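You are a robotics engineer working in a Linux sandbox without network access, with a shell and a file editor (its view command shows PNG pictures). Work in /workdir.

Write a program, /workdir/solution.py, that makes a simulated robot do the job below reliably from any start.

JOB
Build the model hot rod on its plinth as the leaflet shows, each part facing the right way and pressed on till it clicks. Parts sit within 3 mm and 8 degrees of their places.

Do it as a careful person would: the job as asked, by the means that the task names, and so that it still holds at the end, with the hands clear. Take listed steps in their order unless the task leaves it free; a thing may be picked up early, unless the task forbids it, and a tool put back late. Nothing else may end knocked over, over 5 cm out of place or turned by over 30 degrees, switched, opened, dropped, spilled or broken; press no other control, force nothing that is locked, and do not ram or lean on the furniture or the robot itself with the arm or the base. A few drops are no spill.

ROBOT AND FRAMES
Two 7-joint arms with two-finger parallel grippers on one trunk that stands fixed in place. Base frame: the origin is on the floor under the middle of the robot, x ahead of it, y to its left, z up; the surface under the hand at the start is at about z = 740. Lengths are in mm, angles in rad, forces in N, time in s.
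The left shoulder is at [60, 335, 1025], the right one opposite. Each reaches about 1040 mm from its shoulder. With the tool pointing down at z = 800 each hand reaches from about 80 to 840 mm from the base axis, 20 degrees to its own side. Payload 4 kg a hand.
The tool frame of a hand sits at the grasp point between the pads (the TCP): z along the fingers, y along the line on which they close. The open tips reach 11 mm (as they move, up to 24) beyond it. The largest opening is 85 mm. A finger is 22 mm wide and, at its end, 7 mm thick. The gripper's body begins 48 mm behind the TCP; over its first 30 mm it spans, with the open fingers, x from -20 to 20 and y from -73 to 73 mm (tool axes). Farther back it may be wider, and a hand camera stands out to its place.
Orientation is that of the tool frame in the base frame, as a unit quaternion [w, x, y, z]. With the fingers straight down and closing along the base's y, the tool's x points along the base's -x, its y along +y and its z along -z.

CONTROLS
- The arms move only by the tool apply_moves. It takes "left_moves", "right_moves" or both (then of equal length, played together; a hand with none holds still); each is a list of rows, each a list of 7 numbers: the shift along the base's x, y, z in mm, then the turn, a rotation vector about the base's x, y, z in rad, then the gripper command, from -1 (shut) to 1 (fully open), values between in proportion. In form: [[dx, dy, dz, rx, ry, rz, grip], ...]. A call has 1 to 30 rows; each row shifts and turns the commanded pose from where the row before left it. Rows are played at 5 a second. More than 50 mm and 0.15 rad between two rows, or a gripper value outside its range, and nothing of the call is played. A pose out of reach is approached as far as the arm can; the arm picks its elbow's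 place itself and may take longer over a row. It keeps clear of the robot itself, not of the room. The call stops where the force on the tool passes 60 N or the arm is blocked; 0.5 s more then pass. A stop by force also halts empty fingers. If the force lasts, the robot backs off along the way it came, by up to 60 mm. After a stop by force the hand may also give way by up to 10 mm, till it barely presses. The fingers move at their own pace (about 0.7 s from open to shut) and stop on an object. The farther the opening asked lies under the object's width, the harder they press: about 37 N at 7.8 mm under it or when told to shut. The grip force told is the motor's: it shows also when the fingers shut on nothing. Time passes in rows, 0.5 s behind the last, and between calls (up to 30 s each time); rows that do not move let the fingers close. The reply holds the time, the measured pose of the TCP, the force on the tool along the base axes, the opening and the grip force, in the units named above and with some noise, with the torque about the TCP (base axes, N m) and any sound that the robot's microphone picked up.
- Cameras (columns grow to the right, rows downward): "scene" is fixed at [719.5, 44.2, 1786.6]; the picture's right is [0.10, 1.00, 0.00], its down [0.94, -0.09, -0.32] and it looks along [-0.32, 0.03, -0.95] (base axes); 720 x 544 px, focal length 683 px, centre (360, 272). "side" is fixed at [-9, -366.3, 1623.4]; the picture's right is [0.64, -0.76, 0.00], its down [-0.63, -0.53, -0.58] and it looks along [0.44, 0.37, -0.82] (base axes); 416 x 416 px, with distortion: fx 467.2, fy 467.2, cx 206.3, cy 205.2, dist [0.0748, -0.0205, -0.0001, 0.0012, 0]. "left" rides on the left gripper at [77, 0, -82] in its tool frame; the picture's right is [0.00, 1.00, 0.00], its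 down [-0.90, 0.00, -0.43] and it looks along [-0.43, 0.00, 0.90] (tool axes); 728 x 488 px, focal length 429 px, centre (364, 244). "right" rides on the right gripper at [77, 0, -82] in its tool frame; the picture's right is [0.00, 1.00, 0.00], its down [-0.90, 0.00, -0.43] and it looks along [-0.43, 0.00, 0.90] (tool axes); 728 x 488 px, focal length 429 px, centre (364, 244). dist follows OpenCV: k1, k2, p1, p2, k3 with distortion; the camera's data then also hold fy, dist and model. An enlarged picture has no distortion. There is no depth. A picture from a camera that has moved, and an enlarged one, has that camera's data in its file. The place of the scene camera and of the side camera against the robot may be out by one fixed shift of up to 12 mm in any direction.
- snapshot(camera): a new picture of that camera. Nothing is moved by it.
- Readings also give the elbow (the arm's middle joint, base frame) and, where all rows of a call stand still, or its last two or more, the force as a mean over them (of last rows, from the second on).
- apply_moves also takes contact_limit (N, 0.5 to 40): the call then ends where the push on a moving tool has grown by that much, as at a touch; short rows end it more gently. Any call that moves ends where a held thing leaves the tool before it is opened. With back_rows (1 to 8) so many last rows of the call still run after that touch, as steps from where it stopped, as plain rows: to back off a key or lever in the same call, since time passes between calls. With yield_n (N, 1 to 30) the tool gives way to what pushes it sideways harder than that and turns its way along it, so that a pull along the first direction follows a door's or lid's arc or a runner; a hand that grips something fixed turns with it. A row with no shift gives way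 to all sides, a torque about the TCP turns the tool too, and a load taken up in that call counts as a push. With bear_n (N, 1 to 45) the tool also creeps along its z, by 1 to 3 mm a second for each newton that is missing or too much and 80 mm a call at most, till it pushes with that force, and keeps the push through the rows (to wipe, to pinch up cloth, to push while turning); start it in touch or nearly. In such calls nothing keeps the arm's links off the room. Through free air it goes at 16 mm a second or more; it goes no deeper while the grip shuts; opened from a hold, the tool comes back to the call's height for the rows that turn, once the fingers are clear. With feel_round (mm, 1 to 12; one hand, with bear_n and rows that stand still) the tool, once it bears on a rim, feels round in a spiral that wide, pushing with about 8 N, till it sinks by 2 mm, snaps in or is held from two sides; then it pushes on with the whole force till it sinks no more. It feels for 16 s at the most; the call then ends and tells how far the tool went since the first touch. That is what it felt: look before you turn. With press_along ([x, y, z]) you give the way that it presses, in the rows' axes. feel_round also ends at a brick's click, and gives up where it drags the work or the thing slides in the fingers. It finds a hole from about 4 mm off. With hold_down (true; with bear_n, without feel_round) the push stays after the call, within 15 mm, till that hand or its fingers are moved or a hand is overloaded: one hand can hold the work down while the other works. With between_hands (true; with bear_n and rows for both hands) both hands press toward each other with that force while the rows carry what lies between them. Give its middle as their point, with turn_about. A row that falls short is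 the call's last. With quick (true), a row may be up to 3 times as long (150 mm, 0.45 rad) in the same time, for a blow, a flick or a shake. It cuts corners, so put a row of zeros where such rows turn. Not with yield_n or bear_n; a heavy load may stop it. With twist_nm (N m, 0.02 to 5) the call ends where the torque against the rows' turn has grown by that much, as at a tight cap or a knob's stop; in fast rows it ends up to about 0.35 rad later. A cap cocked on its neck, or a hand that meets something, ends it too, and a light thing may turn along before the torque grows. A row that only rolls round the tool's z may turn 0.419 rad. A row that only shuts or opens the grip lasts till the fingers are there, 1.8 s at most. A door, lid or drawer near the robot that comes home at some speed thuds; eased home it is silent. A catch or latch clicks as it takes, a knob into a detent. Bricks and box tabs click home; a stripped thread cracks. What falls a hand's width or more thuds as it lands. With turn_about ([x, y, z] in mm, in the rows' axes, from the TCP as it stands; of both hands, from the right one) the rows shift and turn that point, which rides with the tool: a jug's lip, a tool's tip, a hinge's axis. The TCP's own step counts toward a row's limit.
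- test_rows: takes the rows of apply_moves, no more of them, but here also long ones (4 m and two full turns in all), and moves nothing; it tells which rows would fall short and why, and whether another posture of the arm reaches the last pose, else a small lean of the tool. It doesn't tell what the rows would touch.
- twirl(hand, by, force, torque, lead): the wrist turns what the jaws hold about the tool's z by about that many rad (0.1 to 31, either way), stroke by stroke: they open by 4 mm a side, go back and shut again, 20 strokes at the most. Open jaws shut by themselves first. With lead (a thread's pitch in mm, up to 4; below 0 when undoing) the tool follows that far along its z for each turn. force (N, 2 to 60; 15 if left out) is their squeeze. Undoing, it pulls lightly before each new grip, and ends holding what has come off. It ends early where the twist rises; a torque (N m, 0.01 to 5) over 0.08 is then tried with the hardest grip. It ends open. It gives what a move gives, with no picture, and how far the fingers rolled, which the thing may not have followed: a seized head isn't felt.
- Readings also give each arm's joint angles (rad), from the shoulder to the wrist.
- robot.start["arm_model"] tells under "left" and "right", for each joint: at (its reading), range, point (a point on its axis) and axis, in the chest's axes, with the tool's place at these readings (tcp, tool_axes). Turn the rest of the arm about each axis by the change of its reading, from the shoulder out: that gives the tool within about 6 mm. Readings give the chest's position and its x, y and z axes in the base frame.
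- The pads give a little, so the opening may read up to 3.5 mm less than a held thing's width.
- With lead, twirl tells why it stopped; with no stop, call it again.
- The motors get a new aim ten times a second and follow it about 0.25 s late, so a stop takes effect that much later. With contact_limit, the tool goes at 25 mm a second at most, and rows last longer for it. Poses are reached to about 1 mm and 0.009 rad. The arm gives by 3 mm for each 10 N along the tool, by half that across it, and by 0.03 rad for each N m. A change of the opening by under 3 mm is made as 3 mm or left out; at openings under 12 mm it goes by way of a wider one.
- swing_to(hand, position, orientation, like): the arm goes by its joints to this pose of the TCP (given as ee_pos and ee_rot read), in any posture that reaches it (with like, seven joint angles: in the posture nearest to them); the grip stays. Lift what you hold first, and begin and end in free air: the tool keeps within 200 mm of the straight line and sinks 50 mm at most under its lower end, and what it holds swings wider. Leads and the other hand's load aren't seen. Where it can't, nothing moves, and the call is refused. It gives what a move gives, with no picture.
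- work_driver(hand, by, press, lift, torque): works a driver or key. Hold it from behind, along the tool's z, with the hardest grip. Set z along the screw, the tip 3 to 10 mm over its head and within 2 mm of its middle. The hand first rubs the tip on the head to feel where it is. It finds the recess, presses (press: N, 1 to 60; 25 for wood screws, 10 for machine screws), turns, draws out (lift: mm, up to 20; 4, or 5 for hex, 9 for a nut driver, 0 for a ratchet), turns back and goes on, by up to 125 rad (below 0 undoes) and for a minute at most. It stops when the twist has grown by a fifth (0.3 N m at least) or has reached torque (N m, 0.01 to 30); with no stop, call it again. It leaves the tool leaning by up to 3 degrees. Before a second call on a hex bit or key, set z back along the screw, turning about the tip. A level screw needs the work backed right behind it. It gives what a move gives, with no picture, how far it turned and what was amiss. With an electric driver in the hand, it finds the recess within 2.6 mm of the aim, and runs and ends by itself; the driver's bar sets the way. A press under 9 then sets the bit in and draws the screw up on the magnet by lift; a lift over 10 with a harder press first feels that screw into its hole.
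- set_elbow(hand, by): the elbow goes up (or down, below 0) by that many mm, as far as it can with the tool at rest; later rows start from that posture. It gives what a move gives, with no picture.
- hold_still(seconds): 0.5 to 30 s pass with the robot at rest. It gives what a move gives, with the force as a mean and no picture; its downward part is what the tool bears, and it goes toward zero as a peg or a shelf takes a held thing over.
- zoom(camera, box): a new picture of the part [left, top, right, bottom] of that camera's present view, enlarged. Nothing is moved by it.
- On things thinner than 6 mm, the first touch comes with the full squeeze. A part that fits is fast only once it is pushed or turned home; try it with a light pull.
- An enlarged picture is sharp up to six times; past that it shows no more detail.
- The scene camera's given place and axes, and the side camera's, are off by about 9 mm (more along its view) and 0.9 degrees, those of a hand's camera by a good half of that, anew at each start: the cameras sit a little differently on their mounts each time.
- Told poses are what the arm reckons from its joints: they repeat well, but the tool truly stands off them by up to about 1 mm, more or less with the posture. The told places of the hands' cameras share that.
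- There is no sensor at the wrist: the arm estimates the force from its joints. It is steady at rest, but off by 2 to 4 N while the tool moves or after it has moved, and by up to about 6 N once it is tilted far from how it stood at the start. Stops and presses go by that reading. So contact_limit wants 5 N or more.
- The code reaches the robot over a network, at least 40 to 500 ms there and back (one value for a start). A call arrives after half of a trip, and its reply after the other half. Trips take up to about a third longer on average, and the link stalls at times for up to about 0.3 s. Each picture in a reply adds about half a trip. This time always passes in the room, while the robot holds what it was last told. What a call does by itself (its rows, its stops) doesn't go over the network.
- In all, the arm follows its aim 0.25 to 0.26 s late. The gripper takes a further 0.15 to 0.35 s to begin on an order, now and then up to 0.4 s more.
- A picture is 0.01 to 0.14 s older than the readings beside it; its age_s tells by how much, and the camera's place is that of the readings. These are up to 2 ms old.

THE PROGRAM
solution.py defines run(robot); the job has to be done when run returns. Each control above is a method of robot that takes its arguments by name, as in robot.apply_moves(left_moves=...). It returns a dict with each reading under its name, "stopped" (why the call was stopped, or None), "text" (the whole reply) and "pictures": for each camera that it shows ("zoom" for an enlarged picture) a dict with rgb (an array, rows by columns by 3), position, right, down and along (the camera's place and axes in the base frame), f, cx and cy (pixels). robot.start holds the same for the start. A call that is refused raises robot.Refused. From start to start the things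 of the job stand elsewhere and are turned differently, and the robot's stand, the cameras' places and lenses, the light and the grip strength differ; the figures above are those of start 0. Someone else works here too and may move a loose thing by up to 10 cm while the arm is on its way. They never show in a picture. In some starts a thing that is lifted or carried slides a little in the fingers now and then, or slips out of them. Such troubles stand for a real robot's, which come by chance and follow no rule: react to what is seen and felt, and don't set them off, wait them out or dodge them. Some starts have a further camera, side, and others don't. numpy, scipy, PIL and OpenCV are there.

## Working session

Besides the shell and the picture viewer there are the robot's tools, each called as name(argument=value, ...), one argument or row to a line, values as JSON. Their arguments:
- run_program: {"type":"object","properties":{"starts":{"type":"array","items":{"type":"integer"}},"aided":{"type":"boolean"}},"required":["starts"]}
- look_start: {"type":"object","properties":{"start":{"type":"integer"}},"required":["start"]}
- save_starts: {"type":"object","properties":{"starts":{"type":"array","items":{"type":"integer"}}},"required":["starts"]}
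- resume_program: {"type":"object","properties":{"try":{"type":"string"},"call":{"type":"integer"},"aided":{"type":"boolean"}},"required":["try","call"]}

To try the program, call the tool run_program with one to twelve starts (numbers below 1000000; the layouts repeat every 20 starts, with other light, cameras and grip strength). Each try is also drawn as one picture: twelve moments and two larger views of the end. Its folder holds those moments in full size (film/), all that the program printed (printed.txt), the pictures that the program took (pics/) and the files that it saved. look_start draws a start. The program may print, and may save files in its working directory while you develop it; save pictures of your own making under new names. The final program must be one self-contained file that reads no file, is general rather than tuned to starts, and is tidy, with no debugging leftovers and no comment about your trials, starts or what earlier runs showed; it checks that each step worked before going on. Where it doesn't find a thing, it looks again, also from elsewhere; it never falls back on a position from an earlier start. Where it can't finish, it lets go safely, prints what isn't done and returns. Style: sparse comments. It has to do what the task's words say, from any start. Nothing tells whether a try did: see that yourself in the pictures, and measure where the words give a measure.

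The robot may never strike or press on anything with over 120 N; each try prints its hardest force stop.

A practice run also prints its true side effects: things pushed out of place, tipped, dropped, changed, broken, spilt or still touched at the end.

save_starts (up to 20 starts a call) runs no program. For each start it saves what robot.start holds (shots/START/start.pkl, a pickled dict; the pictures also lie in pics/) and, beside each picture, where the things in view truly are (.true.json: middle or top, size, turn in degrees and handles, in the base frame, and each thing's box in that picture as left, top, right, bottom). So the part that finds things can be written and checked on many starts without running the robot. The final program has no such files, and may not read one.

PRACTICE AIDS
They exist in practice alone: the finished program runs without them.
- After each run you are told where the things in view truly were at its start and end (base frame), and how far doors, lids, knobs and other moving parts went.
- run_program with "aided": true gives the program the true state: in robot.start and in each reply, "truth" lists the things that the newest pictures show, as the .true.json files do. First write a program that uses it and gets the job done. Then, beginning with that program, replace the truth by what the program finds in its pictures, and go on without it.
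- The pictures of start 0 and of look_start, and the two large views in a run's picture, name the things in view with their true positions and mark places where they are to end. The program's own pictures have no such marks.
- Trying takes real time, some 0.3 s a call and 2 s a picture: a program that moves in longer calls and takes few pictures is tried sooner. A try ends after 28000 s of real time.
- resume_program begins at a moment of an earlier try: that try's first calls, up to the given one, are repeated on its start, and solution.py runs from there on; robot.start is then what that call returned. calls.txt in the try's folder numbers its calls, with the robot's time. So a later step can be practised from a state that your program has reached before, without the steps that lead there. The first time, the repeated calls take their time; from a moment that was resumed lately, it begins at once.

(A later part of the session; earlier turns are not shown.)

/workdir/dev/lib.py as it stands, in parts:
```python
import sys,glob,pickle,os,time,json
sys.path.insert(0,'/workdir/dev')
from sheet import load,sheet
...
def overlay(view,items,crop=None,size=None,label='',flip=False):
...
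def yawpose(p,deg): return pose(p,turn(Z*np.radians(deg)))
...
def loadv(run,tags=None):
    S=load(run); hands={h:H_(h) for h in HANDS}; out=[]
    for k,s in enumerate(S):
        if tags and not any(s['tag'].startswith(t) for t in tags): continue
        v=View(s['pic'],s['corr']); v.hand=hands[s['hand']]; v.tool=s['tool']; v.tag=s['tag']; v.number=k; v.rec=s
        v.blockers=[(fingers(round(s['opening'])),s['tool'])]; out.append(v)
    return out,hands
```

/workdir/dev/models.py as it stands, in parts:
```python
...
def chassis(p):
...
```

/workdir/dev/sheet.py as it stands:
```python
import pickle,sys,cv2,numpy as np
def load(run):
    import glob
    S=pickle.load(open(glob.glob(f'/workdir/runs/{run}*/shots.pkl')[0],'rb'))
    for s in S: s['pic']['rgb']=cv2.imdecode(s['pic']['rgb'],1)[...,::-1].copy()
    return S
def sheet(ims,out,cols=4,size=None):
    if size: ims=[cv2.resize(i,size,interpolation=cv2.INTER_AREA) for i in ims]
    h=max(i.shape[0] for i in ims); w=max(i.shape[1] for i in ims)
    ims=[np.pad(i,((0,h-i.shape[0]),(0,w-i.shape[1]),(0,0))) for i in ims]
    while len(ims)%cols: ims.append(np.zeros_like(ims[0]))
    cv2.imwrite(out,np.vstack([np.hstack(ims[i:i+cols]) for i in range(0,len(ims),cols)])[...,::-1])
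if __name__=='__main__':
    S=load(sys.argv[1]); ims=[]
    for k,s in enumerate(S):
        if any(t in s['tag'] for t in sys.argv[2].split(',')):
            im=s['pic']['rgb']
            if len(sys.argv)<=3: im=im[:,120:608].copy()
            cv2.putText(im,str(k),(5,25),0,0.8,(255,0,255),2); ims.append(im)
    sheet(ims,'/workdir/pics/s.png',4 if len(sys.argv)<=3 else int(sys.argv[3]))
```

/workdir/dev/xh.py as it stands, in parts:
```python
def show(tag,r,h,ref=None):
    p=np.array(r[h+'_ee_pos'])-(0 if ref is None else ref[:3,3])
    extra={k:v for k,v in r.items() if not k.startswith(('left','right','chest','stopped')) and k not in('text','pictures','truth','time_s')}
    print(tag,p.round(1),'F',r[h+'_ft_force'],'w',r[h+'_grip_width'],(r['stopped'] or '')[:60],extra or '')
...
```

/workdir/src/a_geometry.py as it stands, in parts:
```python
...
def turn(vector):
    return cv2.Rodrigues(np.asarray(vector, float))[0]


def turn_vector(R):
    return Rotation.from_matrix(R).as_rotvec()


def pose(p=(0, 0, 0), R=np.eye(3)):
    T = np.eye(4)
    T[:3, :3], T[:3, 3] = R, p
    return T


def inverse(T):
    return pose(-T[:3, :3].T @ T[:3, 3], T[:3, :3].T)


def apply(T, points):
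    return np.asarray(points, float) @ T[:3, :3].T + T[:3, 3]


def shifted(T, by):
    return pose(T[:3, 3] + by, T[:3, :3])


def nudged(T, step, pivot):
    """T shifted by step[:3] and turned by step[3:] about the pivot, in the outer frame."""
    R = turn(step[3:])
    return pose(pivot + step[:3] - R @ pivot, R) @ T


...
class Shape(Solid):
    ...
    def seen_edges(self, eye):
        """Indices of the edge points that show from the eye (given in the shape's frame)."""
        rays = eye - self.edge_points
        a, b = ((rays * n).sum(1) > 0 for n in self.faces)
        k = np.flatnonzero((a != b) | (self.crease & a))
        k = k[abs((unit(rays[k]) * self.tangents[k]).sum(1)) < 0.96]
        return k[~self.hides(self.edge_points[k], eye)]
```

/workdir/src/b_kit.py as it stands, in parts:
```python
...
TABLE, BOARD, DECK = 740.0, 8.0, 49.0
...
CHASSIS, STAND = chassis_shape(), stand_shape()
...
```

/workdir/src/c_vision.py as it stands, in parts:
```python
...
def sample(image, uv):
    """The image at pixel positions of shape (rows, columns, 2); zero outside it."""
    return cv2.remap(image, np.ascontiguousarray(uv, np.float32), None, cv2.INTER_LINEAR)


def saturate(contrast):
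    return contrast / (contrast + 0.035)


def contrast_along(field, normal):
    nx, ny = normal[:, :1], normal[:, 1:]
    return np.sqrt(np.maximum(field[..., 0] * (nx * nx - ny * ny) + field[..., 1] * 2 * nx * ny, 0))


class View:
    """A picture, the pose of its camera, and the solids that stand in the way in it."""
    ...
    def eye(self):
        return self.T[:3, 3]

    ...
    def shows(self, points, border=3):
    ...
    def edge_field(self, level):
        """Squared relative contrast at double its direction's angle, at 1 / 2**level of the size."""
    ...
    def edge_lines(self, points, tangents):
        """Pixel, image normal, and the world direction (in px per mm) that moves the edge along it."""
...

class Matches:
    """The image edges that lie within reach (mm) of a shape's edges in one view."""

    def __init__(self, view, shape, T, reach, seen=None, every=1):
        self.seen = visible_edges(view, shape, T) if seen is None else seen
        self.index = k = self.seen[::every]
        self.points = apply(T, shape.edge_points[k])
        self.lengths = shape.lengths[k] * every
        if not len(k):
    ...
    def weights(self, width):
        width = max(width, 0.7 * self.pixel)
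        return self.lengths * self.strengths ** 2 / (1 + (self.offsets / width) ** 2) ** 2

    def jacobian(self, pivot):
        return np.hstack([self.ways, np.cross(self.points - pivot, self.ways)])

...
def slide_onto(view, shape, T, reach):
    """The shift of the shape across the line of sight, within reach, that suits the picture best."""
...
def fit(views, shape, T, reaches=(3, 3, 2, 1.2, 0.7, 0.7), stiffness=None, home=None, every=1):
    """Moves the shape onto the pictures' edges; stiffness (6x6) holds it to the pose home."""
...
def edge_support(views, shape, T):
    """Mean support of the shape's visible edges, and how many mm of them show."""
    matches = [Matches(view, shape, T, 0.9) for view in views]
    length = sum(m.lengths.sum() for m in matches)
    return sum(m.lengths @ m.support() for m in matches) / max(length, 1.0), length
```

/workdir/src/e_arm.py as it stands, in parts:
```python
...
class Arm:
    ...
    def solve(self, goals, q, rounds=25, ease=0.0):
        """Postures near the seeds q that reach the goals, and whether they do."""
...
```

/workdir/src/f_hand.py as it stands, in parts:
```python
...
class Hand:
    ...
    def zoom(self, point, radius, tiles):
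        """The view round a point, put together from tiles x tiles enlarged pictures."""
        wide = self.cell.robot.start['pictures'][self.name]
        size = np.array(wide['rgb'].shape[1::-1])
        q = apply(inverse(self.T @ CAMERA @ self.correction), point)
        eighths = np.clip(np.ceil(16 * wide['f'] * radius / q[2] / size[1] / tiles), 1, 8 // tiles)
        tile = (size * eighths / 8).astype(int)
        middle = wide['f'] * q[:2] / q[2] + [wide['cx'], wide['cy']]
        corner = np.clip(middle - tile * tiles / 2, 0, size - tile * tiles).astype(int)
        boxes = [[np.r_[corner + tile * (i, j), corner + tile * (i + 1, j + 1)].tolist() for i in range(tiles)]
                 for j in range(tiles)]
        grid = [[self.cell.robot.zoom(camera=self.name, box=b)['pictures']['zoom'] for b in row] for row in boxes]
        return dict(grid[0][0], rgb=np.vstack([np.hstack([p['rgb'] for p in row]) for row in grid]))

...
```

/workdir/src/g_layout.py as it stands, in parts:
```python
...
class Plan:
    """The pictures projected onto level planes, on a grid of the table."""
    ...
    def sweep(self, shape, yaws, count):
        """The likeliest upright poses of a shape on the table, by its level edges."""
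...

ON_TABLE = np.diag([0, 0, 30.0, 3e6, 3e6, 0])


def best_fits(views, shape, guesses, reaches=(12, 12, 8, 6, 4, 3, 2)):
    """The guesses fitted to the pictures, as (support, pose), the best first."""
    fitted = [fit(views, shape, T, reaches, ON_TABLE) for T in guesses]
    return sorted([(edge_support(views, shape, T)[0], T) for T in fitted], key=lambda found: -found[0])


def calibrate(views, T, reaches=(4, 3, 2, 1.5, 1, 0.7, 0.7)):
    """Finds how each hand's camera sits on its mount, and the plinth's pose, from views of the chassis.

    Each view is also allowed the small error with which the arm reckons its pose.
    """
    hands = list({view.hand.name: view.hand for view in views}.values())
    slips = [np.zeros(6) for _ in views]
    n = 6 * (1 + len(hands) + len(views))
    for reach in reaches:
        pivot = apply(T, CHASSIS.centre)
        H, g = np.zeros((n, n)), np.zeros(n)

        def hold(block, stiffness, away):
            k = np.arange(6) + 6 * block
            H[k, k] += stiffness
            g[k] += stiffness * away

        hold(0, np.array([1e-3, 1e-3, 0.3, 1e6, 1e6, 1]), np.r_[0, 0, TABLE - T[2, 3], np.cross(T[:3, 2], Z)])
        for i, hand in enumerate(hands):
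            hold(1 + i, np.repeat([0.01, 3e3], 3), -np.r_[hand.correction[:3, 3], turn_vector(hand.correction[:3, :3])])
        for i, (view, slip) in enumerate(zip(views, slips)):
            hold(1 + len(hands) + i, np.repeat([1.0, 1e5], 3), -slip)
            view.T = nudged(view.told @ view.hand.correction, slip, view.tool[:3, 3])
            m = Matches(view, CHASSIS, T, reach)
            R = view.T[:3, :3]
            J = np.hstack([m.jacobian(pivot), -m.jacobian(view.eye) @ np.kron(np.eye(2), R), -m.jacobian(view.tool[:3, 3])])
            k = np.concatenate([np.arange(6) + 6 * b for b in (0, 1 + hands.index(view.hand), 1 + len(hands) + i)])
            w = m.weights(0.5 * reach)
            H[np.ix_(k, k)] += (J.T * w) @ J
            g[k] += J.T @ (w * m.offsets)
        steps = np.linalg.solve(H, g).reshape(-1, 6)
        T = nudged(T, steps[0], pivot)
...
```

View /workdir/pics/s.png

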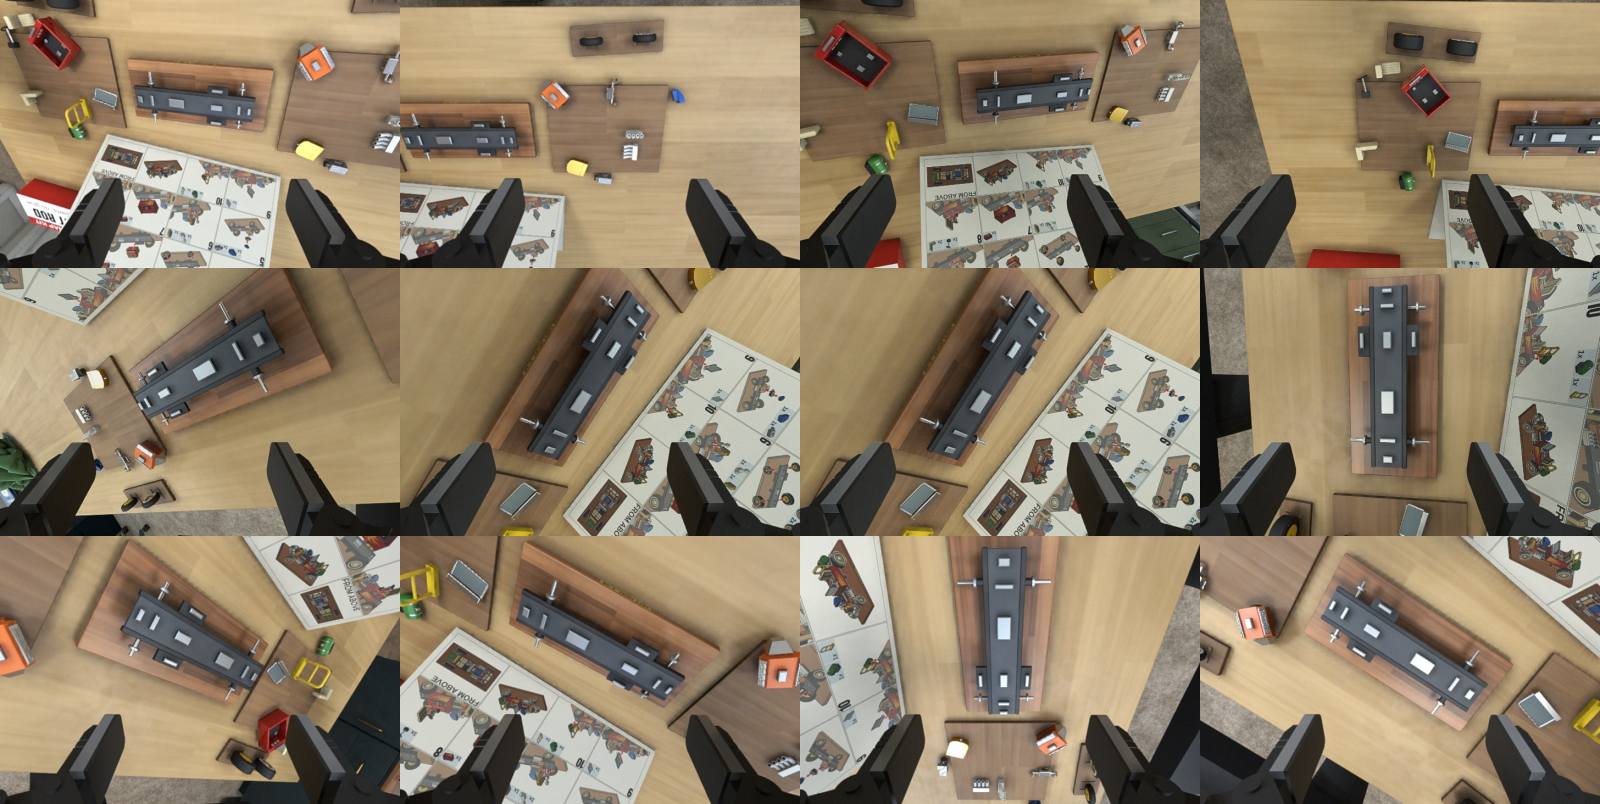

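```bash
cd /workdir; python3 - <<'EOF'
s=open('src/g_layout.py').read()
a=s.index('ON_TABLE = ')
s=s[:a]+'''ON_TABLE = np.diag([0, 0, 30.0, 3e6, 3e6, 0])


def best_fits(views, shape, guesses, reaches=(10, 8, 6, 4, 3, 2)):
    """The guesses fitted to the pictures, as (support, pose), the best first."""
    fitted = [fit(views, shape, T, reaches, ON_TABLE) for T in guesses]
    return sorted([(edge_support(views, shape, T)[0], T) for T in fitted], key=lambda found: -found[0])


def loose_support(views, shape, T):
    """The support for a pose when each camera may still be out by a centimetre."""
    found = []
    for view in views:
        if view.shows(apply(T, shape.edge_points[::10])).mean() > 0.4:
            own = fit([view], shape, shifted(T, slide_onto(view, shape, T, 14)), (6, 4, 3, 2), ON_TABLE / 30, every=2)
            found.append(edge_support([view], shape, own))
    return sum(s * length for s, length in found) / (sum(length for _, length in found) + 300)


def calibrate(views, T, reaches=(6, 4, 3, 2, 1.5, 1, 0.7, 0.7)):
    """Finds how each hand's camera sits on its mount, and the plinth's pose, from views of the chassis.

    Each view is also allowed the small error with which the arm reckons its pose.
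    """
    hands = list({view.hand.name: view.hand for view in views}.values())
    for view in views:
        view.T = view.told @ view.hand.correction
    slips = [np.r_[-slide_onto(view, CHASSIS, T, 14), 0, 0, 0] for view in views]
    n = 6 * (1 + len(hands) + len(views))
    for reach in reaches:
        pivot = apply(T, CHASSIS.centre)
        H, g = np.zeros((n, n)), np.zeros(n)

        def hold(block, stiffness, away):
            k = np.arange(6) + 6 * block
            H[k, k] += stiffness
            g[k] += stiffness * away

        hold(0, np.array([1e-3, 1e-3, 3, 1e7, 1e7, 1]), np.r_[0, 0, TABLE - T[2, 3], np.cross(T[:3, 2], Z)])
        for i, hand in enumerate(hands):
            hold(1 + i, np.repeat([0.02, 4e3], 3), -np.r_[hand.correction[:3, 3], turn_vector(hand.correction[:3, :3])])
        for i, (view, slip) in enumerate(zip(views, slips)):
            hold(1 + len(hands) + i, np.repeat([1.0, 2e5], 3) / (1 + slip[:3] @ slip[:3] / 4), -slip)
            view.T = nudged(view.told @ view.hand.correction, slip, view.tool[:3, 3])
            m = Matches(view, CHASSIS, T, reach)
            J = np.hstack([m.jacobian(pivot), -m.jacobian(view.eye) @ np.kron(np.eye(2), view.T[:3, :3]),
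                           -m.jacobian(view.tool[:3, 3])])
            blocks = 0, 1 + hands.index(view.hand), 1 + len(hands) + i
            k = np.concatenate([np.arange(6) + 6 * b for b in blocks])
            w = m.weights(0.5 * reach)
            H[np.ix_(k, k)] += (J.T * w) @ J
            g[k] += J.T @ (w * m.offsets)
        steps = np.linalg.solve(H, g).reshape(-1, 6)
        T = nudged(T, steps[0], pivot)
        for hand, step in zip(hands, steps[1:]):
            hand.correction = hand.correction @ pose(step[:3], turn(step[3:]))
        for slip, step in zip(slips, steps[1 + len(hands):]):
            slip += step
    return T, slips
'''
open('src/g_layout.py','w').write(s)
EOF
cat > /tmp/t.py <<'EOF'
import sys; sys.path.insert(0,'/workdir/dev')
from lib import *
def pp(T): return str(T[:3,3].round(1))+str(np.degrees(turn_vector(T[:3,:3])).round(2))
for run in ('010_start0','010_start6'):
  for mode in ('wide','zoom'):
    V,H=loadv(run); t0=time.time()
    W=[v for v in V if v.tag in('start','over')]
    G=Plan(W).sweep(CHASSIS,np.radians(np.arange(0,360,4)),6); s=[loose_support(W,CHASSIS,T) for T in G]; print(np.array(s),time.time()-t0)
    T=G[int(np.argmax(s))]
    C=[v for v in V if v.tag=='cal' and (v.size[0]>800)==(mode=='zoom')]+[v for v in W if v.shows(apply(T,CHASSIS.edge_points[::10])).mean()>.8]
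    T,sl=calibrate(C,T); print(mode,pp(T),{h:pp(H[h].correction) for h in H},time.time()-t0)
    for v,x in zip(C,sl): print('  ',v.number,v.hand.name[0],x[:3],x[3:]*1000,'%.2f'%edge_support([v],CHASSIS,T)[0])
EOF
python3 /tmp/t.py
```

```text
[0.48 0.31 0.41 0.3  0.31 0.33] 8.401219844818115
wide [520.   71.1 739.8][  0.01   0.   -90.18] {'left': '[-4.3  0.  -6.2][ 0.2   0.09 -0.1 ]', 'right': '[8.2 1.4 1.4][-0.16  0.58 -0.02]'} 9.565104007720947
   6 r [0.65 0.51 2.07] [-7.04 -0.97  3.97] 0.43
   8 r [ 0.74  0.98 -0.89] [-0.36 -0.1  -1.75] 0.57
   10 r [ 0.75  0.96 -0.96] [-0.26 -0.03 -1.87] 0.57
   12 r [0.66 0.16 0.02] [-1.98 -1.7   1.96] 0.48
   17 l [-0.11 -3.02 -4.11] [-5.56 10.31  2.16] 0.35
   19 l [-0.75  0.78 -0.78] [-2.26 -3.31 -1.85] 0.52
   21 l [-0.11  0.29  0.01] [-0.67  3.76  0.81] 0.49
   23 l [-0.91 -0.58 -0.9 ] [ 0.68 -0.54  2.93] 0.47
   0 l [-0.49 -0.24  0.95] [ 0.2   0.72 -0.89] 0.57
   1 r [ 0.06 -2.87  2.18] [-4.83  4.09 -4.25] 0.47
   2 l [-0.69 -0.28  0.21] [-1.43 -0.06 -2.06] 0.57
   3 l [-0.75 -3.31  2.88] [6.08 0.95 0.73] 0.54
   4 r [0.92 0.18 1.07] [-2.04  2.85 -1.75] 0.54
[0.48 0.31 0.41 0.3  0.31 0.33] 8.653145790100098
zoom [520.2  71.2 739.8][  0.     0.   -90.34] {'left': '[-2.5  0.3 -5.9][ 0.23 -0.24  0.02]', 'right': '[8.7 1.1 1.7][-0.19  0.49  0.13]'} 10.968234062194824
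   7 r [1.32 0.48 2.17] [-6.46 -3.48  9.45] 0.38
   9 r [ 0.71  0.77 -0.91] [ 0.08 -1.77 -1.72] 0.65
   11 r [ 0.71  0.74 -0.87] [ 0.11 -1.66 -1.67] 0.65
   13 r [ 0.77 -0.02 -0.25] [-0.76  1.03 -0.77] 0.61
   18 l [-0.66 -2.65 -2.6 ] [7.75 2.33 0.81] 0.44
   20 l [-0.49  0.7  -0.53] [-2.13 -1.82 -1.35] 0.59
   22 l [-0.41  0.07 -0.28] [0.09 0.14 0.23] 0.61
   24 l [-0.76  0.1  -0.32] [-1.12  0.12  1.27] 0.59
   0 l [-0.35 -0.13  0.79] [ 2.07  0.16 -0.17] 0.58
   1 r [-0.31 -2.75  2.52] [-4.32  4.59 -3.78] 0.47
   2 l [-0.65 -0.15  0.25] [ 0.04  0.31 -0.85] 0.57
   3 l [-0.11 -3.57  2.87] [9.48 0.54 2.04] 0.54
   4 r [0.83 0.21 1.44] [-2.14  2.81 -1.3 ] 0.54
[0.36 0.52 0.27 0.26 0.19 0.29] 6.6746368408203125
wide [363.6  13.8 740. ][  0.01  -0.   -42.84] {'left': '[ 0.6 -1.7 -2.8][0.17 0.55 0.4 ]', 'right': '[0.1 1.3 0.6][-0.   -0.53 -0.13]'} 7.594290256500244
   6 r [-0.47 -0.63 -0.26] [-1.67 -3.09 -0.2 ] 0.51
   8 r [ 0.37 -0.47  0.16] [ 0.23  1.06 -0.6 ] 0.52
   10 r [ 0.41 -0.44  0.18] [ 0.15  0.99 -0.74] 0.52
   12 r [ 1.54  1.99 -0.28] [-11.82   6.37   1.11] 0.47
   17 l [-0.51 -0.49 -0.48] [ 1.45  1.04 -0.71] 0.51
   19 l [-0.29  0.56  0.01] [ 0.51 -0.47  2.99] 0.40
   21 l [-0.24  0.03  0.14] [-2.4   1.54 -1.3 ] 0.55
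   23 l [0.12 0.7  0.39] [-1.74  1.11 -0.13] 0.53
[0.36 0.52 0.27 0.26 0.19 0.29] 7.348890542984009
zoom [364.1  14.2 740. ][ -0.01   0.   -42.74] {'left': '[ 1.2 -0.1 -2.6][0.47 0.44 0.36]', 'right': '[0.4 0.9 1.3][-0.   -0.52 -0.22]'} 9.955282211303711
   7 r [ 0.05 -0.02 -0.56] [ 0.62 -3.71 -0.21] 0.64
   9 r [-0.13 -0.27  0.5 ] [ 1.08 -1.1  -0.32] 0.60
   11 r [ 0.21 -0.37  0.26] [ 1.32 -1.15 -0.79] 0.61
   13 r [ 0.41  0.08 -0.22] [-0.23 -0.39  0.33] 0.62
   18 l [-1.91 -1.29 -0.34] [ 1.83  1.71 11.85] 0.38
   20 l [-0.07  0.71 -0.24] [ 1.08 -0.52 -0.3 ] 0.57
   22 l [-0.18 -0.18  0.24] [ 0.2  -0.43 -2.46] 0.70
   24 l [0.6  0.71 0.3 ] [ 0.19  0.58 -2.03] 0.70
```

```bash
cd /workdir; cat > /tmp/t.py <<'EOF'
import sys; sys.path.insert(0,'/workdir/dev')
from lib import *
ims=[]
for run,T,ns in (('010_start0',yawpose((520,70,740),-90),(7,18,22)),('010_start6',yawpose((364,14,740),-42.5),(18,))):
    V,H=loadv(run)
    C=[v for v in V if v.tag=='cal' and (v.size[0]>800)]
    T,sl=calibrate(C,T)
    ims+=[overlay(v,[(CHASSIS,T)],1.0,750) for v in C if v.number in ns]
sheet(ims,'pics/s.png',2)
EOF
python3 /tmp/t.py
```

```text
(no output)
```

View /workdir/pics/s.png

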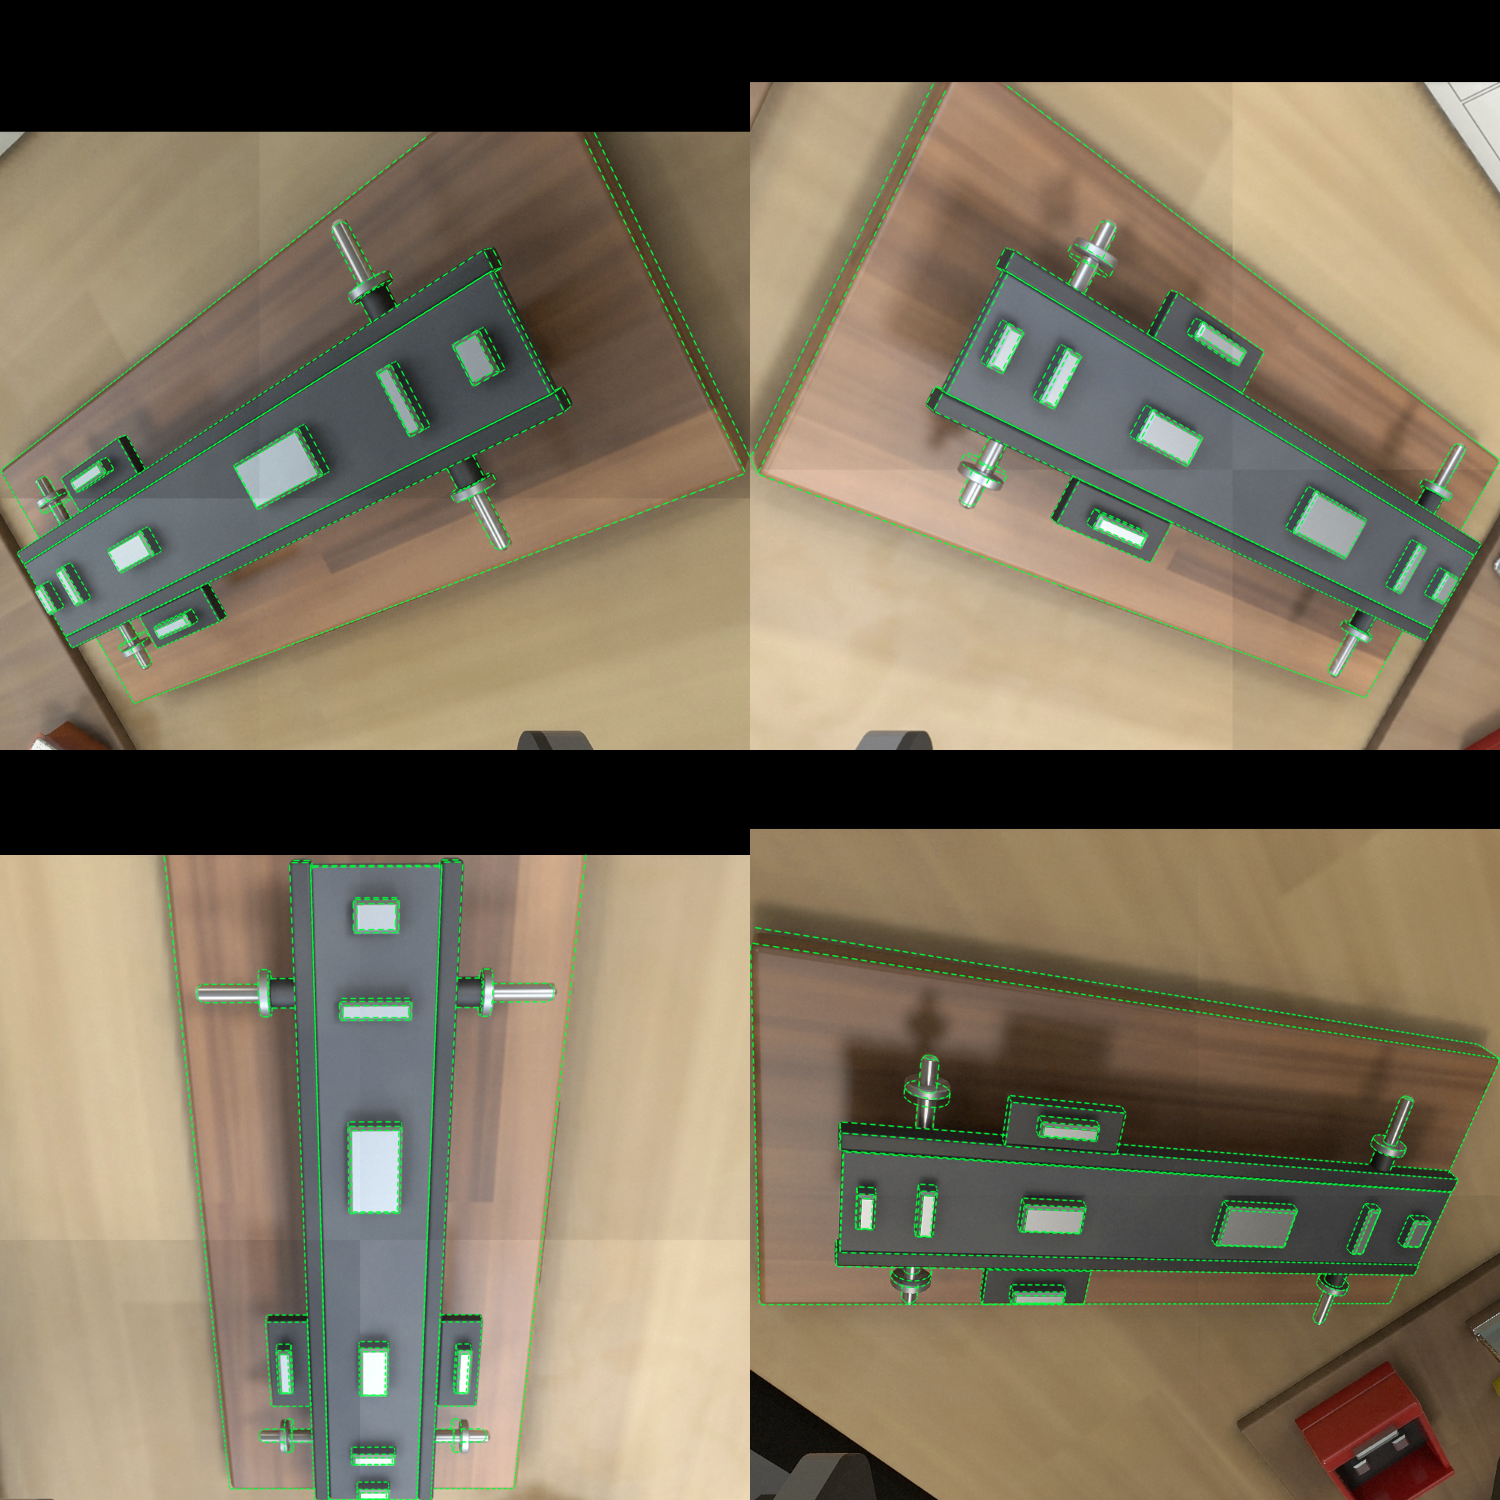

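```bash
cd /workdir; cat > /tmp/t.py <<'EOF'
import sys; sys.path.insert(0,'/workdir/dev')
from lib import *
rng=np.random.default_rng(0)
for run,T,ns in (('010_start0',yawpose((520,70,740),-90),(7,18,22)),('010_start6',yawpose((364,14,740),-42.5),(18,))):
    V,H=loadv(run)
    C=[v for v in V if v.tag=='cal' and (v.size[0]>800)]
    T,sl=calibrate(C,T); piv=apply(T,(0,0,40))
    for v in C:
        if v.number not in ns: continue
        print(v.number,'calib sup',edge_support([v],CHASSIS,T)[0])
        v.T=v.told@v.hand.correction; res=[]
        for k in range(25):
            T1=fit([v],CHASSIS,nudged(T,rng.normal(0,1,6)*[1,1,1,.005,.005,.005],piv),(1.5,1.5,1,1,.7,.7,.7,.7))
            res.append(np.r_[edge_support([v],CHASSIS,T1)[0],apply(T1,(0,0,40))-piv,1000*turn_vector(T1[:3,:3]@T[:3,:3].T)])
        res=np.array(res); print(res[np.argsort(-res[:,0])][[0,1,3,6,12]])
EOF
python3 /tmp/t.py
```

```text
7 calib sup 0.6303782877635572
[[  0.66  -0.38  -0.46  -0.17   3.21   9.64   1.97]
 [  0.66  -0.36  -0.5   -0.14   3.06  10.17   2.15]
 [  0.65  -0.36  -0.57  -0.26   0.4    9.83   2.03]
 [  0.65  -0.89  -0.42  -0.21   2.29  -2.86   2.47]
 [  0.6   -0.11  -0.55   0.49   9.08 -22.72   1.88]]
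18 calib sup 0.5853807619638492
[[ 0.61  0.95 -0.11  0.11  1.62  4.62 -0.48]
 [ 0.61  0.97 -0.17  0.09  0.7   6.05 -0.04]
 [ 0.6   0.86 -0.42 -0.34 -0.91  2.55  1.4 ]
 [ 0.56  0.57 -0.7  -2.22  1.32  8.75 -0.68]
 [ 0.55  0.34  1.12  1.16  2.89 -2.91  0.17]]
22 calib sup 0.5719128080882782
[[  0.64   0.48   0.71   0.2    2.58   8.05   0.08]
 [  0.64   0.47   0.76   0.2    2.79   8.11   0.06]
 [  0.64   0.49   0.62   0.4   -1.82   6.7    0.26]
 [  0.62   0.73   0.39   0.86  -0.3  -23.72  -0.11]
 [  0.6    0.12   0.75   0.12   3.54   3.34  -3.56]]
18 calib sup 0.6369064268290828
[[ 0.64  0.59  0.11  0.62  1.36  0.68 -1.3 ]
 [ 0.64  0.58  0.1   0.6   1.26  0.61 -1.17]
 [ 0.64  0.57  0.08  0.57  1.17  0.64 -1.17]
 [ 0.63  0.49  0.14  0.55 -0.07 -0.53 -0.07]
 [ 0.59  0.75  0.29  0.62  0.72  1.21 -4.46]]
```

```bash
cd /workdir; python3 - <<'EOF'
def sub(f,a,b):
    s=open(f).read(); assert a in s,(f,a); open(f,'w').write(s.replace(a,b))
s=open('src/c_vision.py').read()
a=s.index('class Matches:')
s=s[:a]+'''def stitched(tiles):
    """Two rows of two pictures as one, with their exposures evened out."""
    def ratio(a, b):
        return np.median((a.mean((1, 2)) + 1) / (b.mean((1, 2)) + 1))

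    (a, b), (c, d) = tiles
    b = b * ratio(a[:, -2:], b[:, :2])
    c = c * ratio(a[-2:].swapaxes(0, 1), c[:2].swapaxes(0, 1))
    d = d * np.sqrt(ratio(c[:, -2:], d[:, :2]) * ratio(b[-2:].swapaxes(0, 1), d[:2].swapaxes(0, 1)))
    return np.vstack([np.hstack([a, b]), np.hstack([c, d])]).clip(0, 255).astype(np.uint8)


def visible_edges(view, shape, T):
    k = shape.seen_edges(apply(inverse(T), view.eye))
    return k[view.shows(apply(T, shape.edge_points[k]))]


def slide_onto(view, shape, T, reach):
    """The shift of the shape across the line of sight, within reach, that suits the picture best."""
    k = visible_edges(view, shape, T)
    if len(k) < 10:
        return np.zeros(3)
    uv, normal, way = view.edge_lines(apply(T, shape.edge_points[k]), shape.tangents[k] @ T[:3, :3].T)
    scale = np.linalg.norm(way, axis=1).mean()
    level = int(np.clip(np.log2(reach * scale / 10), 0, 3))
    steps = np.arange(-np.ceil(reach * scale / 2 ** level), np.ceil(reach * scale / 2 ** level) + 1)
    shifts = np.stack(np.meshgrid(steps, steps), -1).reshape(-1, 2)
    field = sample(view.edge_field(level), uv[:, None] / 2 ** level + shifts)
    scores = shape.lengths[k] @ saturate(contrast_along(field, normal))
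    return view.T[:3, :2] @ shifts[scores.argmax()] * 2 ** level / scale


class Matches:
    """The strongest image edges that lie within reach (mm) of each visible edge point of a shape."""

    def __init__(self, views, shape, T, reach, every=1):
        self.pivot = apply(T, shape.centre)
        found = [self.search(view, shape, T, reach, every) for view in views]
        self.index, self.ways, self.offsets, self.strengths, self.pixels = map(np.concatenate, zip(*found))
        self.lengths = shape.lengths[self.index] * every
        arms = apply(T, shape.edge_points[self.index]) - self.pivot
        self.jacobian = np.hstack([self.ways, np.cross(arms, self.ways)]).astype(np.float32)

    @staticmethod
    def search(view, shape, T, reach, every):
        k = visible_edges(view, shape, T)[::every]
        if not len(k):
            return k, np.zeros((0, 3)), np.zeros((0, 3)), np.zeros((0, 3)), np.zeros(0)
        uv, normal, way = view.edge_lines(apply(T, shape.edge_points[k]), shape.tangents[k] @ T[:3, :3].T)
        scale = np.linalg.norm(way, axis=1, keepdims=True)
        span = max(1.5 * reach * scale.mean(), 3)
        level = int(np.clip(np.log2(span / 7), 0, 3))
        steps = np.arange(-np.ceil(span / 2 ** level) - 1, np.ceil(span / 2 ** level) + 2)
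        field = sample(view.edge_field(level), uv[:, None] / 2 ** level + steps[:, None] * normal[:, None])
        contrast = contrast_along(field, normal)
        before, here, after = contrast[:, :-2], contrast[:, 1:-1], contrast[:, 2:]
        at = steps[1:-1] + np.clip(0.5 * (after - before) / np.maximum(2 * here - before - after, 1e-6), -1, 1)
        strength = np.where((here >= before) & (here > after), saturate(here), 0)
        best = np.arange(len(k))[:, None], np.argsort(-strength, axis=1)[:, :3]
        return k, way / scale, np.float32(at[best] * 2 ** level / scale), strength[best], 2 ** level / scale[:, 0]

    def nearest(self, steps, width):
        """For each step of the pose and each point: the offset of the edge it suits best, and how well."""
        width = np.float32(np.hypot(width, 0.55 * self.pixels))[:, None]
        misses = self.offsets - (np.float32(steps) @ self.jacobian.T)[..., None]
        suits = self.strengths * np.exp(-0.5 * np.minimum((misses / width) ** 2, 60))
        return self.offsets[np.arange(len(self.index)), suits.argmax(-1)], suits.max(-1)

    def support(self):
        """How well each edge point is borne out by the picture, from 0 to 1."""
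        return self.nearest(np.zeros(6), 0.3)[1]

    def information(self):
        return (self.jacobian.T * (self.lengths * self.support())) @ self.jacobian


def fit(views, shape, T, reaches=(3, 1.5, 0.8), stiffness=np.zeros((6, 6)), home=None, starts=24, every=1):
    """Moves the shape onto the pictures' edges, from several starts; stiffness (6x6) holds it to the pose home."""
    home = T if home is None else home
    scale = np.repeat([1, 0.6 * shape.radius], 3)
    draws = np.random.default_rng(0).normal(size=(starts, 6)) * (np.arange(starts) > 0)[:, None]
    for reach in reaches:
        m = Matches(views, shape, T, reach, every)
        away = np.r_[apply(home, shape.centre) - m.pivot, turn_vector(home[:3, :3] @ T[:3, :3].T)]
        spread = np.linalg.inv(np.diag((2.5 * scale / reach) ** 2) + stiffness / 10)
        steps = draws[:starts if reach > 1 else 1] @ np.linalg.cholesky(spread).T
        products = (m.jacobian[:, :, None] * m.jacobian[:, None]).reshape(-1, 36)
        damping = np.diag(0.5 * scale ** 2)
        for width in reach * np.array([0.35, 0.3, 0.25, 0.2, 0.2]):
            offsets, suits = m.nearest(steps, width)
            w = np.float32(m.lengths * suits)
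            H = (w @ products).reshape(-1, 6, 6) + stiffness + damping
            g = (w * offsets) @ m.jacobian + stiffness @ away + steps @ damping
            steps = np.linalg.solve(H, g[..., None])[..., 0]
        strain = np.einsum('ki,ij,kj->k', steps - away, stiffness, steps - away)
        T = nudged(T, steps[(m.nearest(steps, 0.2 * reach)[1] @ m.lengths - 0.5 * strain).argmax()], m.pivot)
    return T


def edge_support(views, shape, T):
    """Mean support of the shape's visible edges, and how many mm of them show."""
    m = Matches(views, shape, T, 0.8)
    return m.lengths @ m.support() / max(m.lengths.sum(), 1.0), m.lengths.sum()
'''
open('src/c_vision.py','w').write(s)
sub('src/f_hand.py',"""        return dict(grid[0][0], rgb=np.vstack([np.hstack([p['rgb'] for p in row]) for row in grid]))""",
"""        return grid[0][0] if tiles == 1 else dict(grid[0][0], rgb=stitched([[p['rgb'] for p in row] for row in grid]))""")
s=open('src/g_layout.py').read()
a=s.index('ON_TABLE = ')
s=s[:a]+'''def springs(shifts, turns, R=np.eye(3)):
    """The stiffness for a fit in which a pose is trusted to so many mm and rad, in the axes R."""
    axes = np.kron(np.eye(2), R)
    return axes @ np.diag(10 / np.r_[shifts * np.ones(3), turns * np.ones(3)] ** 2) @ axes.T


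ON_TABLE = springs((50, 50, 0.6), (0.002, 0.002, 1))


def best_fits(views, shape, guesses):
    """The guesses fitted to the pictures, as (support, pose), the best first."""
    fitted = [fit(views, shape, T, (10, 4, 2), ON_TABLE, starts=8) for T in guesses]
    return sorted([(edge_support(views, shape, T)[0], T) for T in fitted], key=lambda found: -found[0])


def rough_fit(view, T):
    """Where the chassis is according to a camera that may still be out by a centimetre."""
    T = shifted(T, slide_onto(view, CHASSIS, T, 14))
    return fit([view], CHASSIS, T, (6, 3, 1.5), springs(6, (0.012, 0.012, 0.05)), starts=12, every=2)


def shows_chassis(view, T):
    return view.shows(apply(T, CHASSIS.edge_points[::10])).mean() > 0.6


def rough_support(views, T):
    found = [edge_support([view], CHASSIS, rough_fit(view, T)) for view in views if shows_chassis(view, T)]
    return sum(s * length for s, length in found) / (sum(length for _, length in found) + 300)


def carried(arm):
    """The step of a point at the end of this arm, for a step at its root."""
    return np.block([[np.eye(3), np.cross(arm, np.eye(3))], [np.zeros((3, 3)), np.eye(3)]])


def calibrate(views, T):
    """Finds how each hand's camera sits on its mount, and the plinth's pose, from views of the chassis."""
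    hands = list({view.hand.name: view.hand for view in views}.values())
    for rough in (True, False, False):
        pivot, rows = apply(T, CHASSIS.centre), []
        for view in views:
            view.T = view.told @ view.hand.correction
            own = rough_fit(view, T) if rough else fit([view], CHASSIS, T, (2, 0.8), springs(3, 0.008))
            seen = np.r_[apply(own, CHASSIS.centre) - pivot, turn_vector(own[:3, :3] @ T[:3, :3].T)]
            J = np.hstack([np.eye(6)] + [-carried(pivot - view.eye) @ np.kron(np.eye(2), view.T[:3, :3])
                                         * (hand is view.hand) for hand in hands])
            slip = carried(pivot - view.tool[:3, 3]) * np.repeat([0.5, 0.0012], 3)
            noise = np.linalg.inv(Matches([view], CHASSIS, own, 0.8).information() / 30 + springs(60, 0.2))
            rows.append((J, np.linalg.inv(noise + slip @ slip.T + np.diag([0, 0, 0, 1e-5, 1e-5, 0])), seen))
        prior = np.r_[0, 0, 10, 1e7, 1e7, 0, np.tile(np.repeat([0.05, 1e4], 3), len(hands))]
        away = np.r_[0, 0, TABLE - T[2, 3], np.cross(T[:3, 2], Z), -np.ravel(
            [np.r_[hand.correction[:3, 3], turn_vector(hand.correction[:3, :3])] for hand in hands])]
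        trust = np.ones(len(rows))
        for _ in range(6):
            H = np.diag(prior) + sum(t * J.T @ W @ J for t, (J, W, _) in zip(trust, rows))
            step = np.linalg.solve(H, prior * away + sum(t * J.T @ W @ seen for t, (J, W, seen) in zip(trust, rows)))
            trust = [1 / (1 + (seen - J @ step) @ W @ (seen - J @ step) / 12) for J, W, seen in rows]
        T = nudged(T, step[:6], pivot)
        for hand, own in zip(hands, step[6:].reshape(-1, 6)):
            hand.correction = hand.correction @ pose(own[:3], turn(own[3:]))
    return T, [seen - J @ step for J, W, seen in rows]
'''
open('src/g_layout.py','w').write(s)
sub('dev/lib.py',"        v=View(s['pic'],s['corr'])","""        im=s['pic']['rgb']
        if im.shape[1]>800: s['pic']['rgb']=stitched([[im[:488,:728],im[:488,728:]],[im[488:,:728],im[488:,728:]]])
        v=View(s['pic'],s['corr'])""")
EOF
cat >> dev/lib.py <<'EOF'
def pp(T): return str(T[:3,3].round(1))+str(np.degrees(turn_vector(T[:3,:3])).round(2))
EOF
cat > /tmp/t.py <<'EOF'
import sys; sys.path.insert(0,'/workdir/dev')
from lib import *
print(carried(np.array([1.,0,0]))@[0,0,0,0,0,1])
for run in ('010_start0','010_start6'):
  T0=None
  for mode in ('wide','zoom'):
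    V,H=loadv(run); t0=time.time()
    W=[v for v in V if v.tag in('start','over')]
    if T0 is None:
        G=Plan(W).sweep(CHASSIS,np.radians(np.arange(0,360,4)),6); print(time.time()-t0); s=[rough_support(W,T) for T in G]; print(np.array(s),time.time()-t0)
        T0=G[int(np.argmax(s))]
    T=T0
    C=[v for v in V if v.tag=='cal' and (v.size[0]>800)==(mode=='zoom')]+[v for v in W if shows_chassis(v,T)]
    T,sl=calibrate(C,T); print(mode,pp(T),{h:pp(H[h].correction) for h in H},time.time()-t0)
    for v,x in zip(C,sl): print('  ',v.number,v.hand.name[0],x[:3],x[3:]*1000,'%.2f'%edge_support([v],CHASSIS,nudged(T,x,apply(T,CHASSIS.centre)))[0])
EOF
python3 /tmp/t.py
```

```text
[0. 1. 0. 0. 0. 1.]
4.357810735702515
[0.55 0.39 0.45 0.38 0.36 0.38] 7.137381553649902
wide [520.4  71.  739.9][  0.    -0.   -90.17] {'left': '[-1.6  0.4 -6.3][ 0.23 -0.36 -0.07]', 'right': '[8.7 1.8 2.5][-0.09  0.55  0.13]'} 9.042166471481323
   6 r [-0.26 -0.55 -0.7 ] [2.47 3.99 0.39] 0.55
   8 r [-0.3  -0.44  0.23] [2.18 0.4  0.54] 0.56
   10 r [-0.28 -0.42  0.28] [2.06 0.23 0.52] 0.57
   12 r [-1.16 -0.02  0.13] [0.52 7.94 0.94] 0.50
   17 l [ 1.16 -0.38 -0.88] [ -2.7  -10.54   2.84] 0.52
   19 l [-0.09  0.14  0.39] [1.33 1.41 0.08] 0.52
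   21 l [ 0.53  0.45 -0.75] [  5.17 -11.49  -2.51] 0.49
   23 l [0.02 0.29 1.03] [2.01 6.98 0.96] 0.50
   0 l [ 0.31 -0.33 -0.35] [-5.03 -0.84 -2.28] 0.56
   1 r [ 0.58  0.91 -1.13] [ 3.44 -3.23  1.39] 0.58
   2 l [ 0.67  0.37 -0.23] [-2.77 -0.88 -1.62] 0.55
   3 l [ 0.57 -0.16 -1.23] [-2.72 -4.24 -0.09] 0.55
   4 r [-0.06  0.94 -1.13] [ 4.2  -3.28  1.34] 0.54
zoom [520.5  70.9 739.9][  0.     0.   -90.15] {'left': '[-1.3  0.2 -5.8][ 0.19 -0.44 -0.06]', 'right': '[8.9 1.9 2.7][-0.08  0.53  0.12]'} 3.860722541809082
   7 r [-0.76 -0.7  -0.31] [2.12 6.74 1.07] 0.65
   9 r [-0.48 -0.39  0.18] [1.6  1.7  0.21] 0.65
   11 r [-0.47 -0.37  0.17] [1.57 1.65 0.17] 0.65
   13 r [-0.55  0.02  0.03] [ 0.89 -4.38  0.68] 0.67
   18 l [ 0.83 -0.04  0.15] [2.66 2.7  1.7 ] 0.61
   20 l [-0.02  0.19  0.2 ] [ 0.67  0.91 -0.78] 0.60
   22 l [0.31 0.23 0.37] [0.38 4.82 0.05] 0.64
   24 l [0.46 0.36 0.38] [ 3.83 -4.07  0.54] 0.62
   0 l [ 0.4  -0.51 -0.6 ] [-5.79 -1.34 -3.11] 0.56
   1 r [ 0.6   0.94 -1.4 ] [ 3.21 -3.2   1.03] 0.57
   2 l [ 0.87  0.11 -0.45] [-3.41 -1.46 -2.39] 0.55
   3 l [ 0.56 -0.38 -1.26] [-3.55 -4.72 -0.93] 0.55
   4 r [-0.04  1.   -1.3 ] [ 3.94 -3.14  0.95] 0.54
4.366986513137817
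[0.34 0.47 0.28 0.   0.16 0.3 ] 5.172829866409302
wide [363.6  14.2 740. ][  0.     0.   -42.47] {'left': '[ 1.7 -0.2 -4. ][0.46 0.37 0.27]', 'right': '[0.4 1.3 1.1][ 0.06 -0.55 -0.48]'} 6.66884446144104
   6 r [ 0.01  0.83 -0.46] [ 1.85  1.64 -0.58] 0.50
   8 r [-0.1   0.03 -0.59] [-3.36 -0.25 -1.13] 0.51
   10 r [-0.15  0.01 -0.62] [-3.29 -0.19 -0.99] 0.51
   12 r [-0.41 -0.34  0.89] [-4.59  6.03  1.05] 0.50
   17 l [0.64 0.2  1.07] [-1.36  0.89  1.15] 0.56
   19 l [ 0.37 -0.74  0.22] [-0.61 -4.11 -0.17] 0.58
   21 l [ 0.21  0.22 -0.52] [ 5.06  0.12 -0.03] 0.56
   23 l [ 0.22 -0.18 -0.82] [12.2 -3.9 -1.4] 0.52
   5 r [ 0.12  2.36 -1.47] [9.23 1.22 3.06] 0.51
zoom [363.8  14.  740. ][ -0.     0.   -42.41] {'left': '[ 1.5 -0.3 -3. ][0.46 0.39 0.25]', 'right': '[0.3 0.3 1.5][-0.11 -0.51 -0.51]'} 2.327122211456299
   7 r [-0.25  0.32  0.23] [ 0.59  2.29 -0.86] 0.65
   9 r [-0.09  0.04 -0.47] [-4.42  1.51 -0.62] 0.62
   11 r [-0.13  0.01 -0.48] [-4.37  1.42 -0.27] 0.62
   13 r [-0.39  0.24  0.22] [0.59 1.21 0.19] 0.65
   18 l [0.7  0.11 0.57] [ 1.6   0.78 -1.07] 0.63
   20 l [ 0.38 -0.74  0.05] [-1.1  -0.51  0.4 ] 0.67
   22 l [ 0.24 -0.01 -0.32] [ 0.67  0.07 -0.69] 0.71
   24 l [ 0.02 -0.4   0.12] [ 2.13 -1.71  0.34] 0.72
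   5 r [ 0.16  2.51 -1.54] [9.82 0.12 3.4 ] 0.51
```

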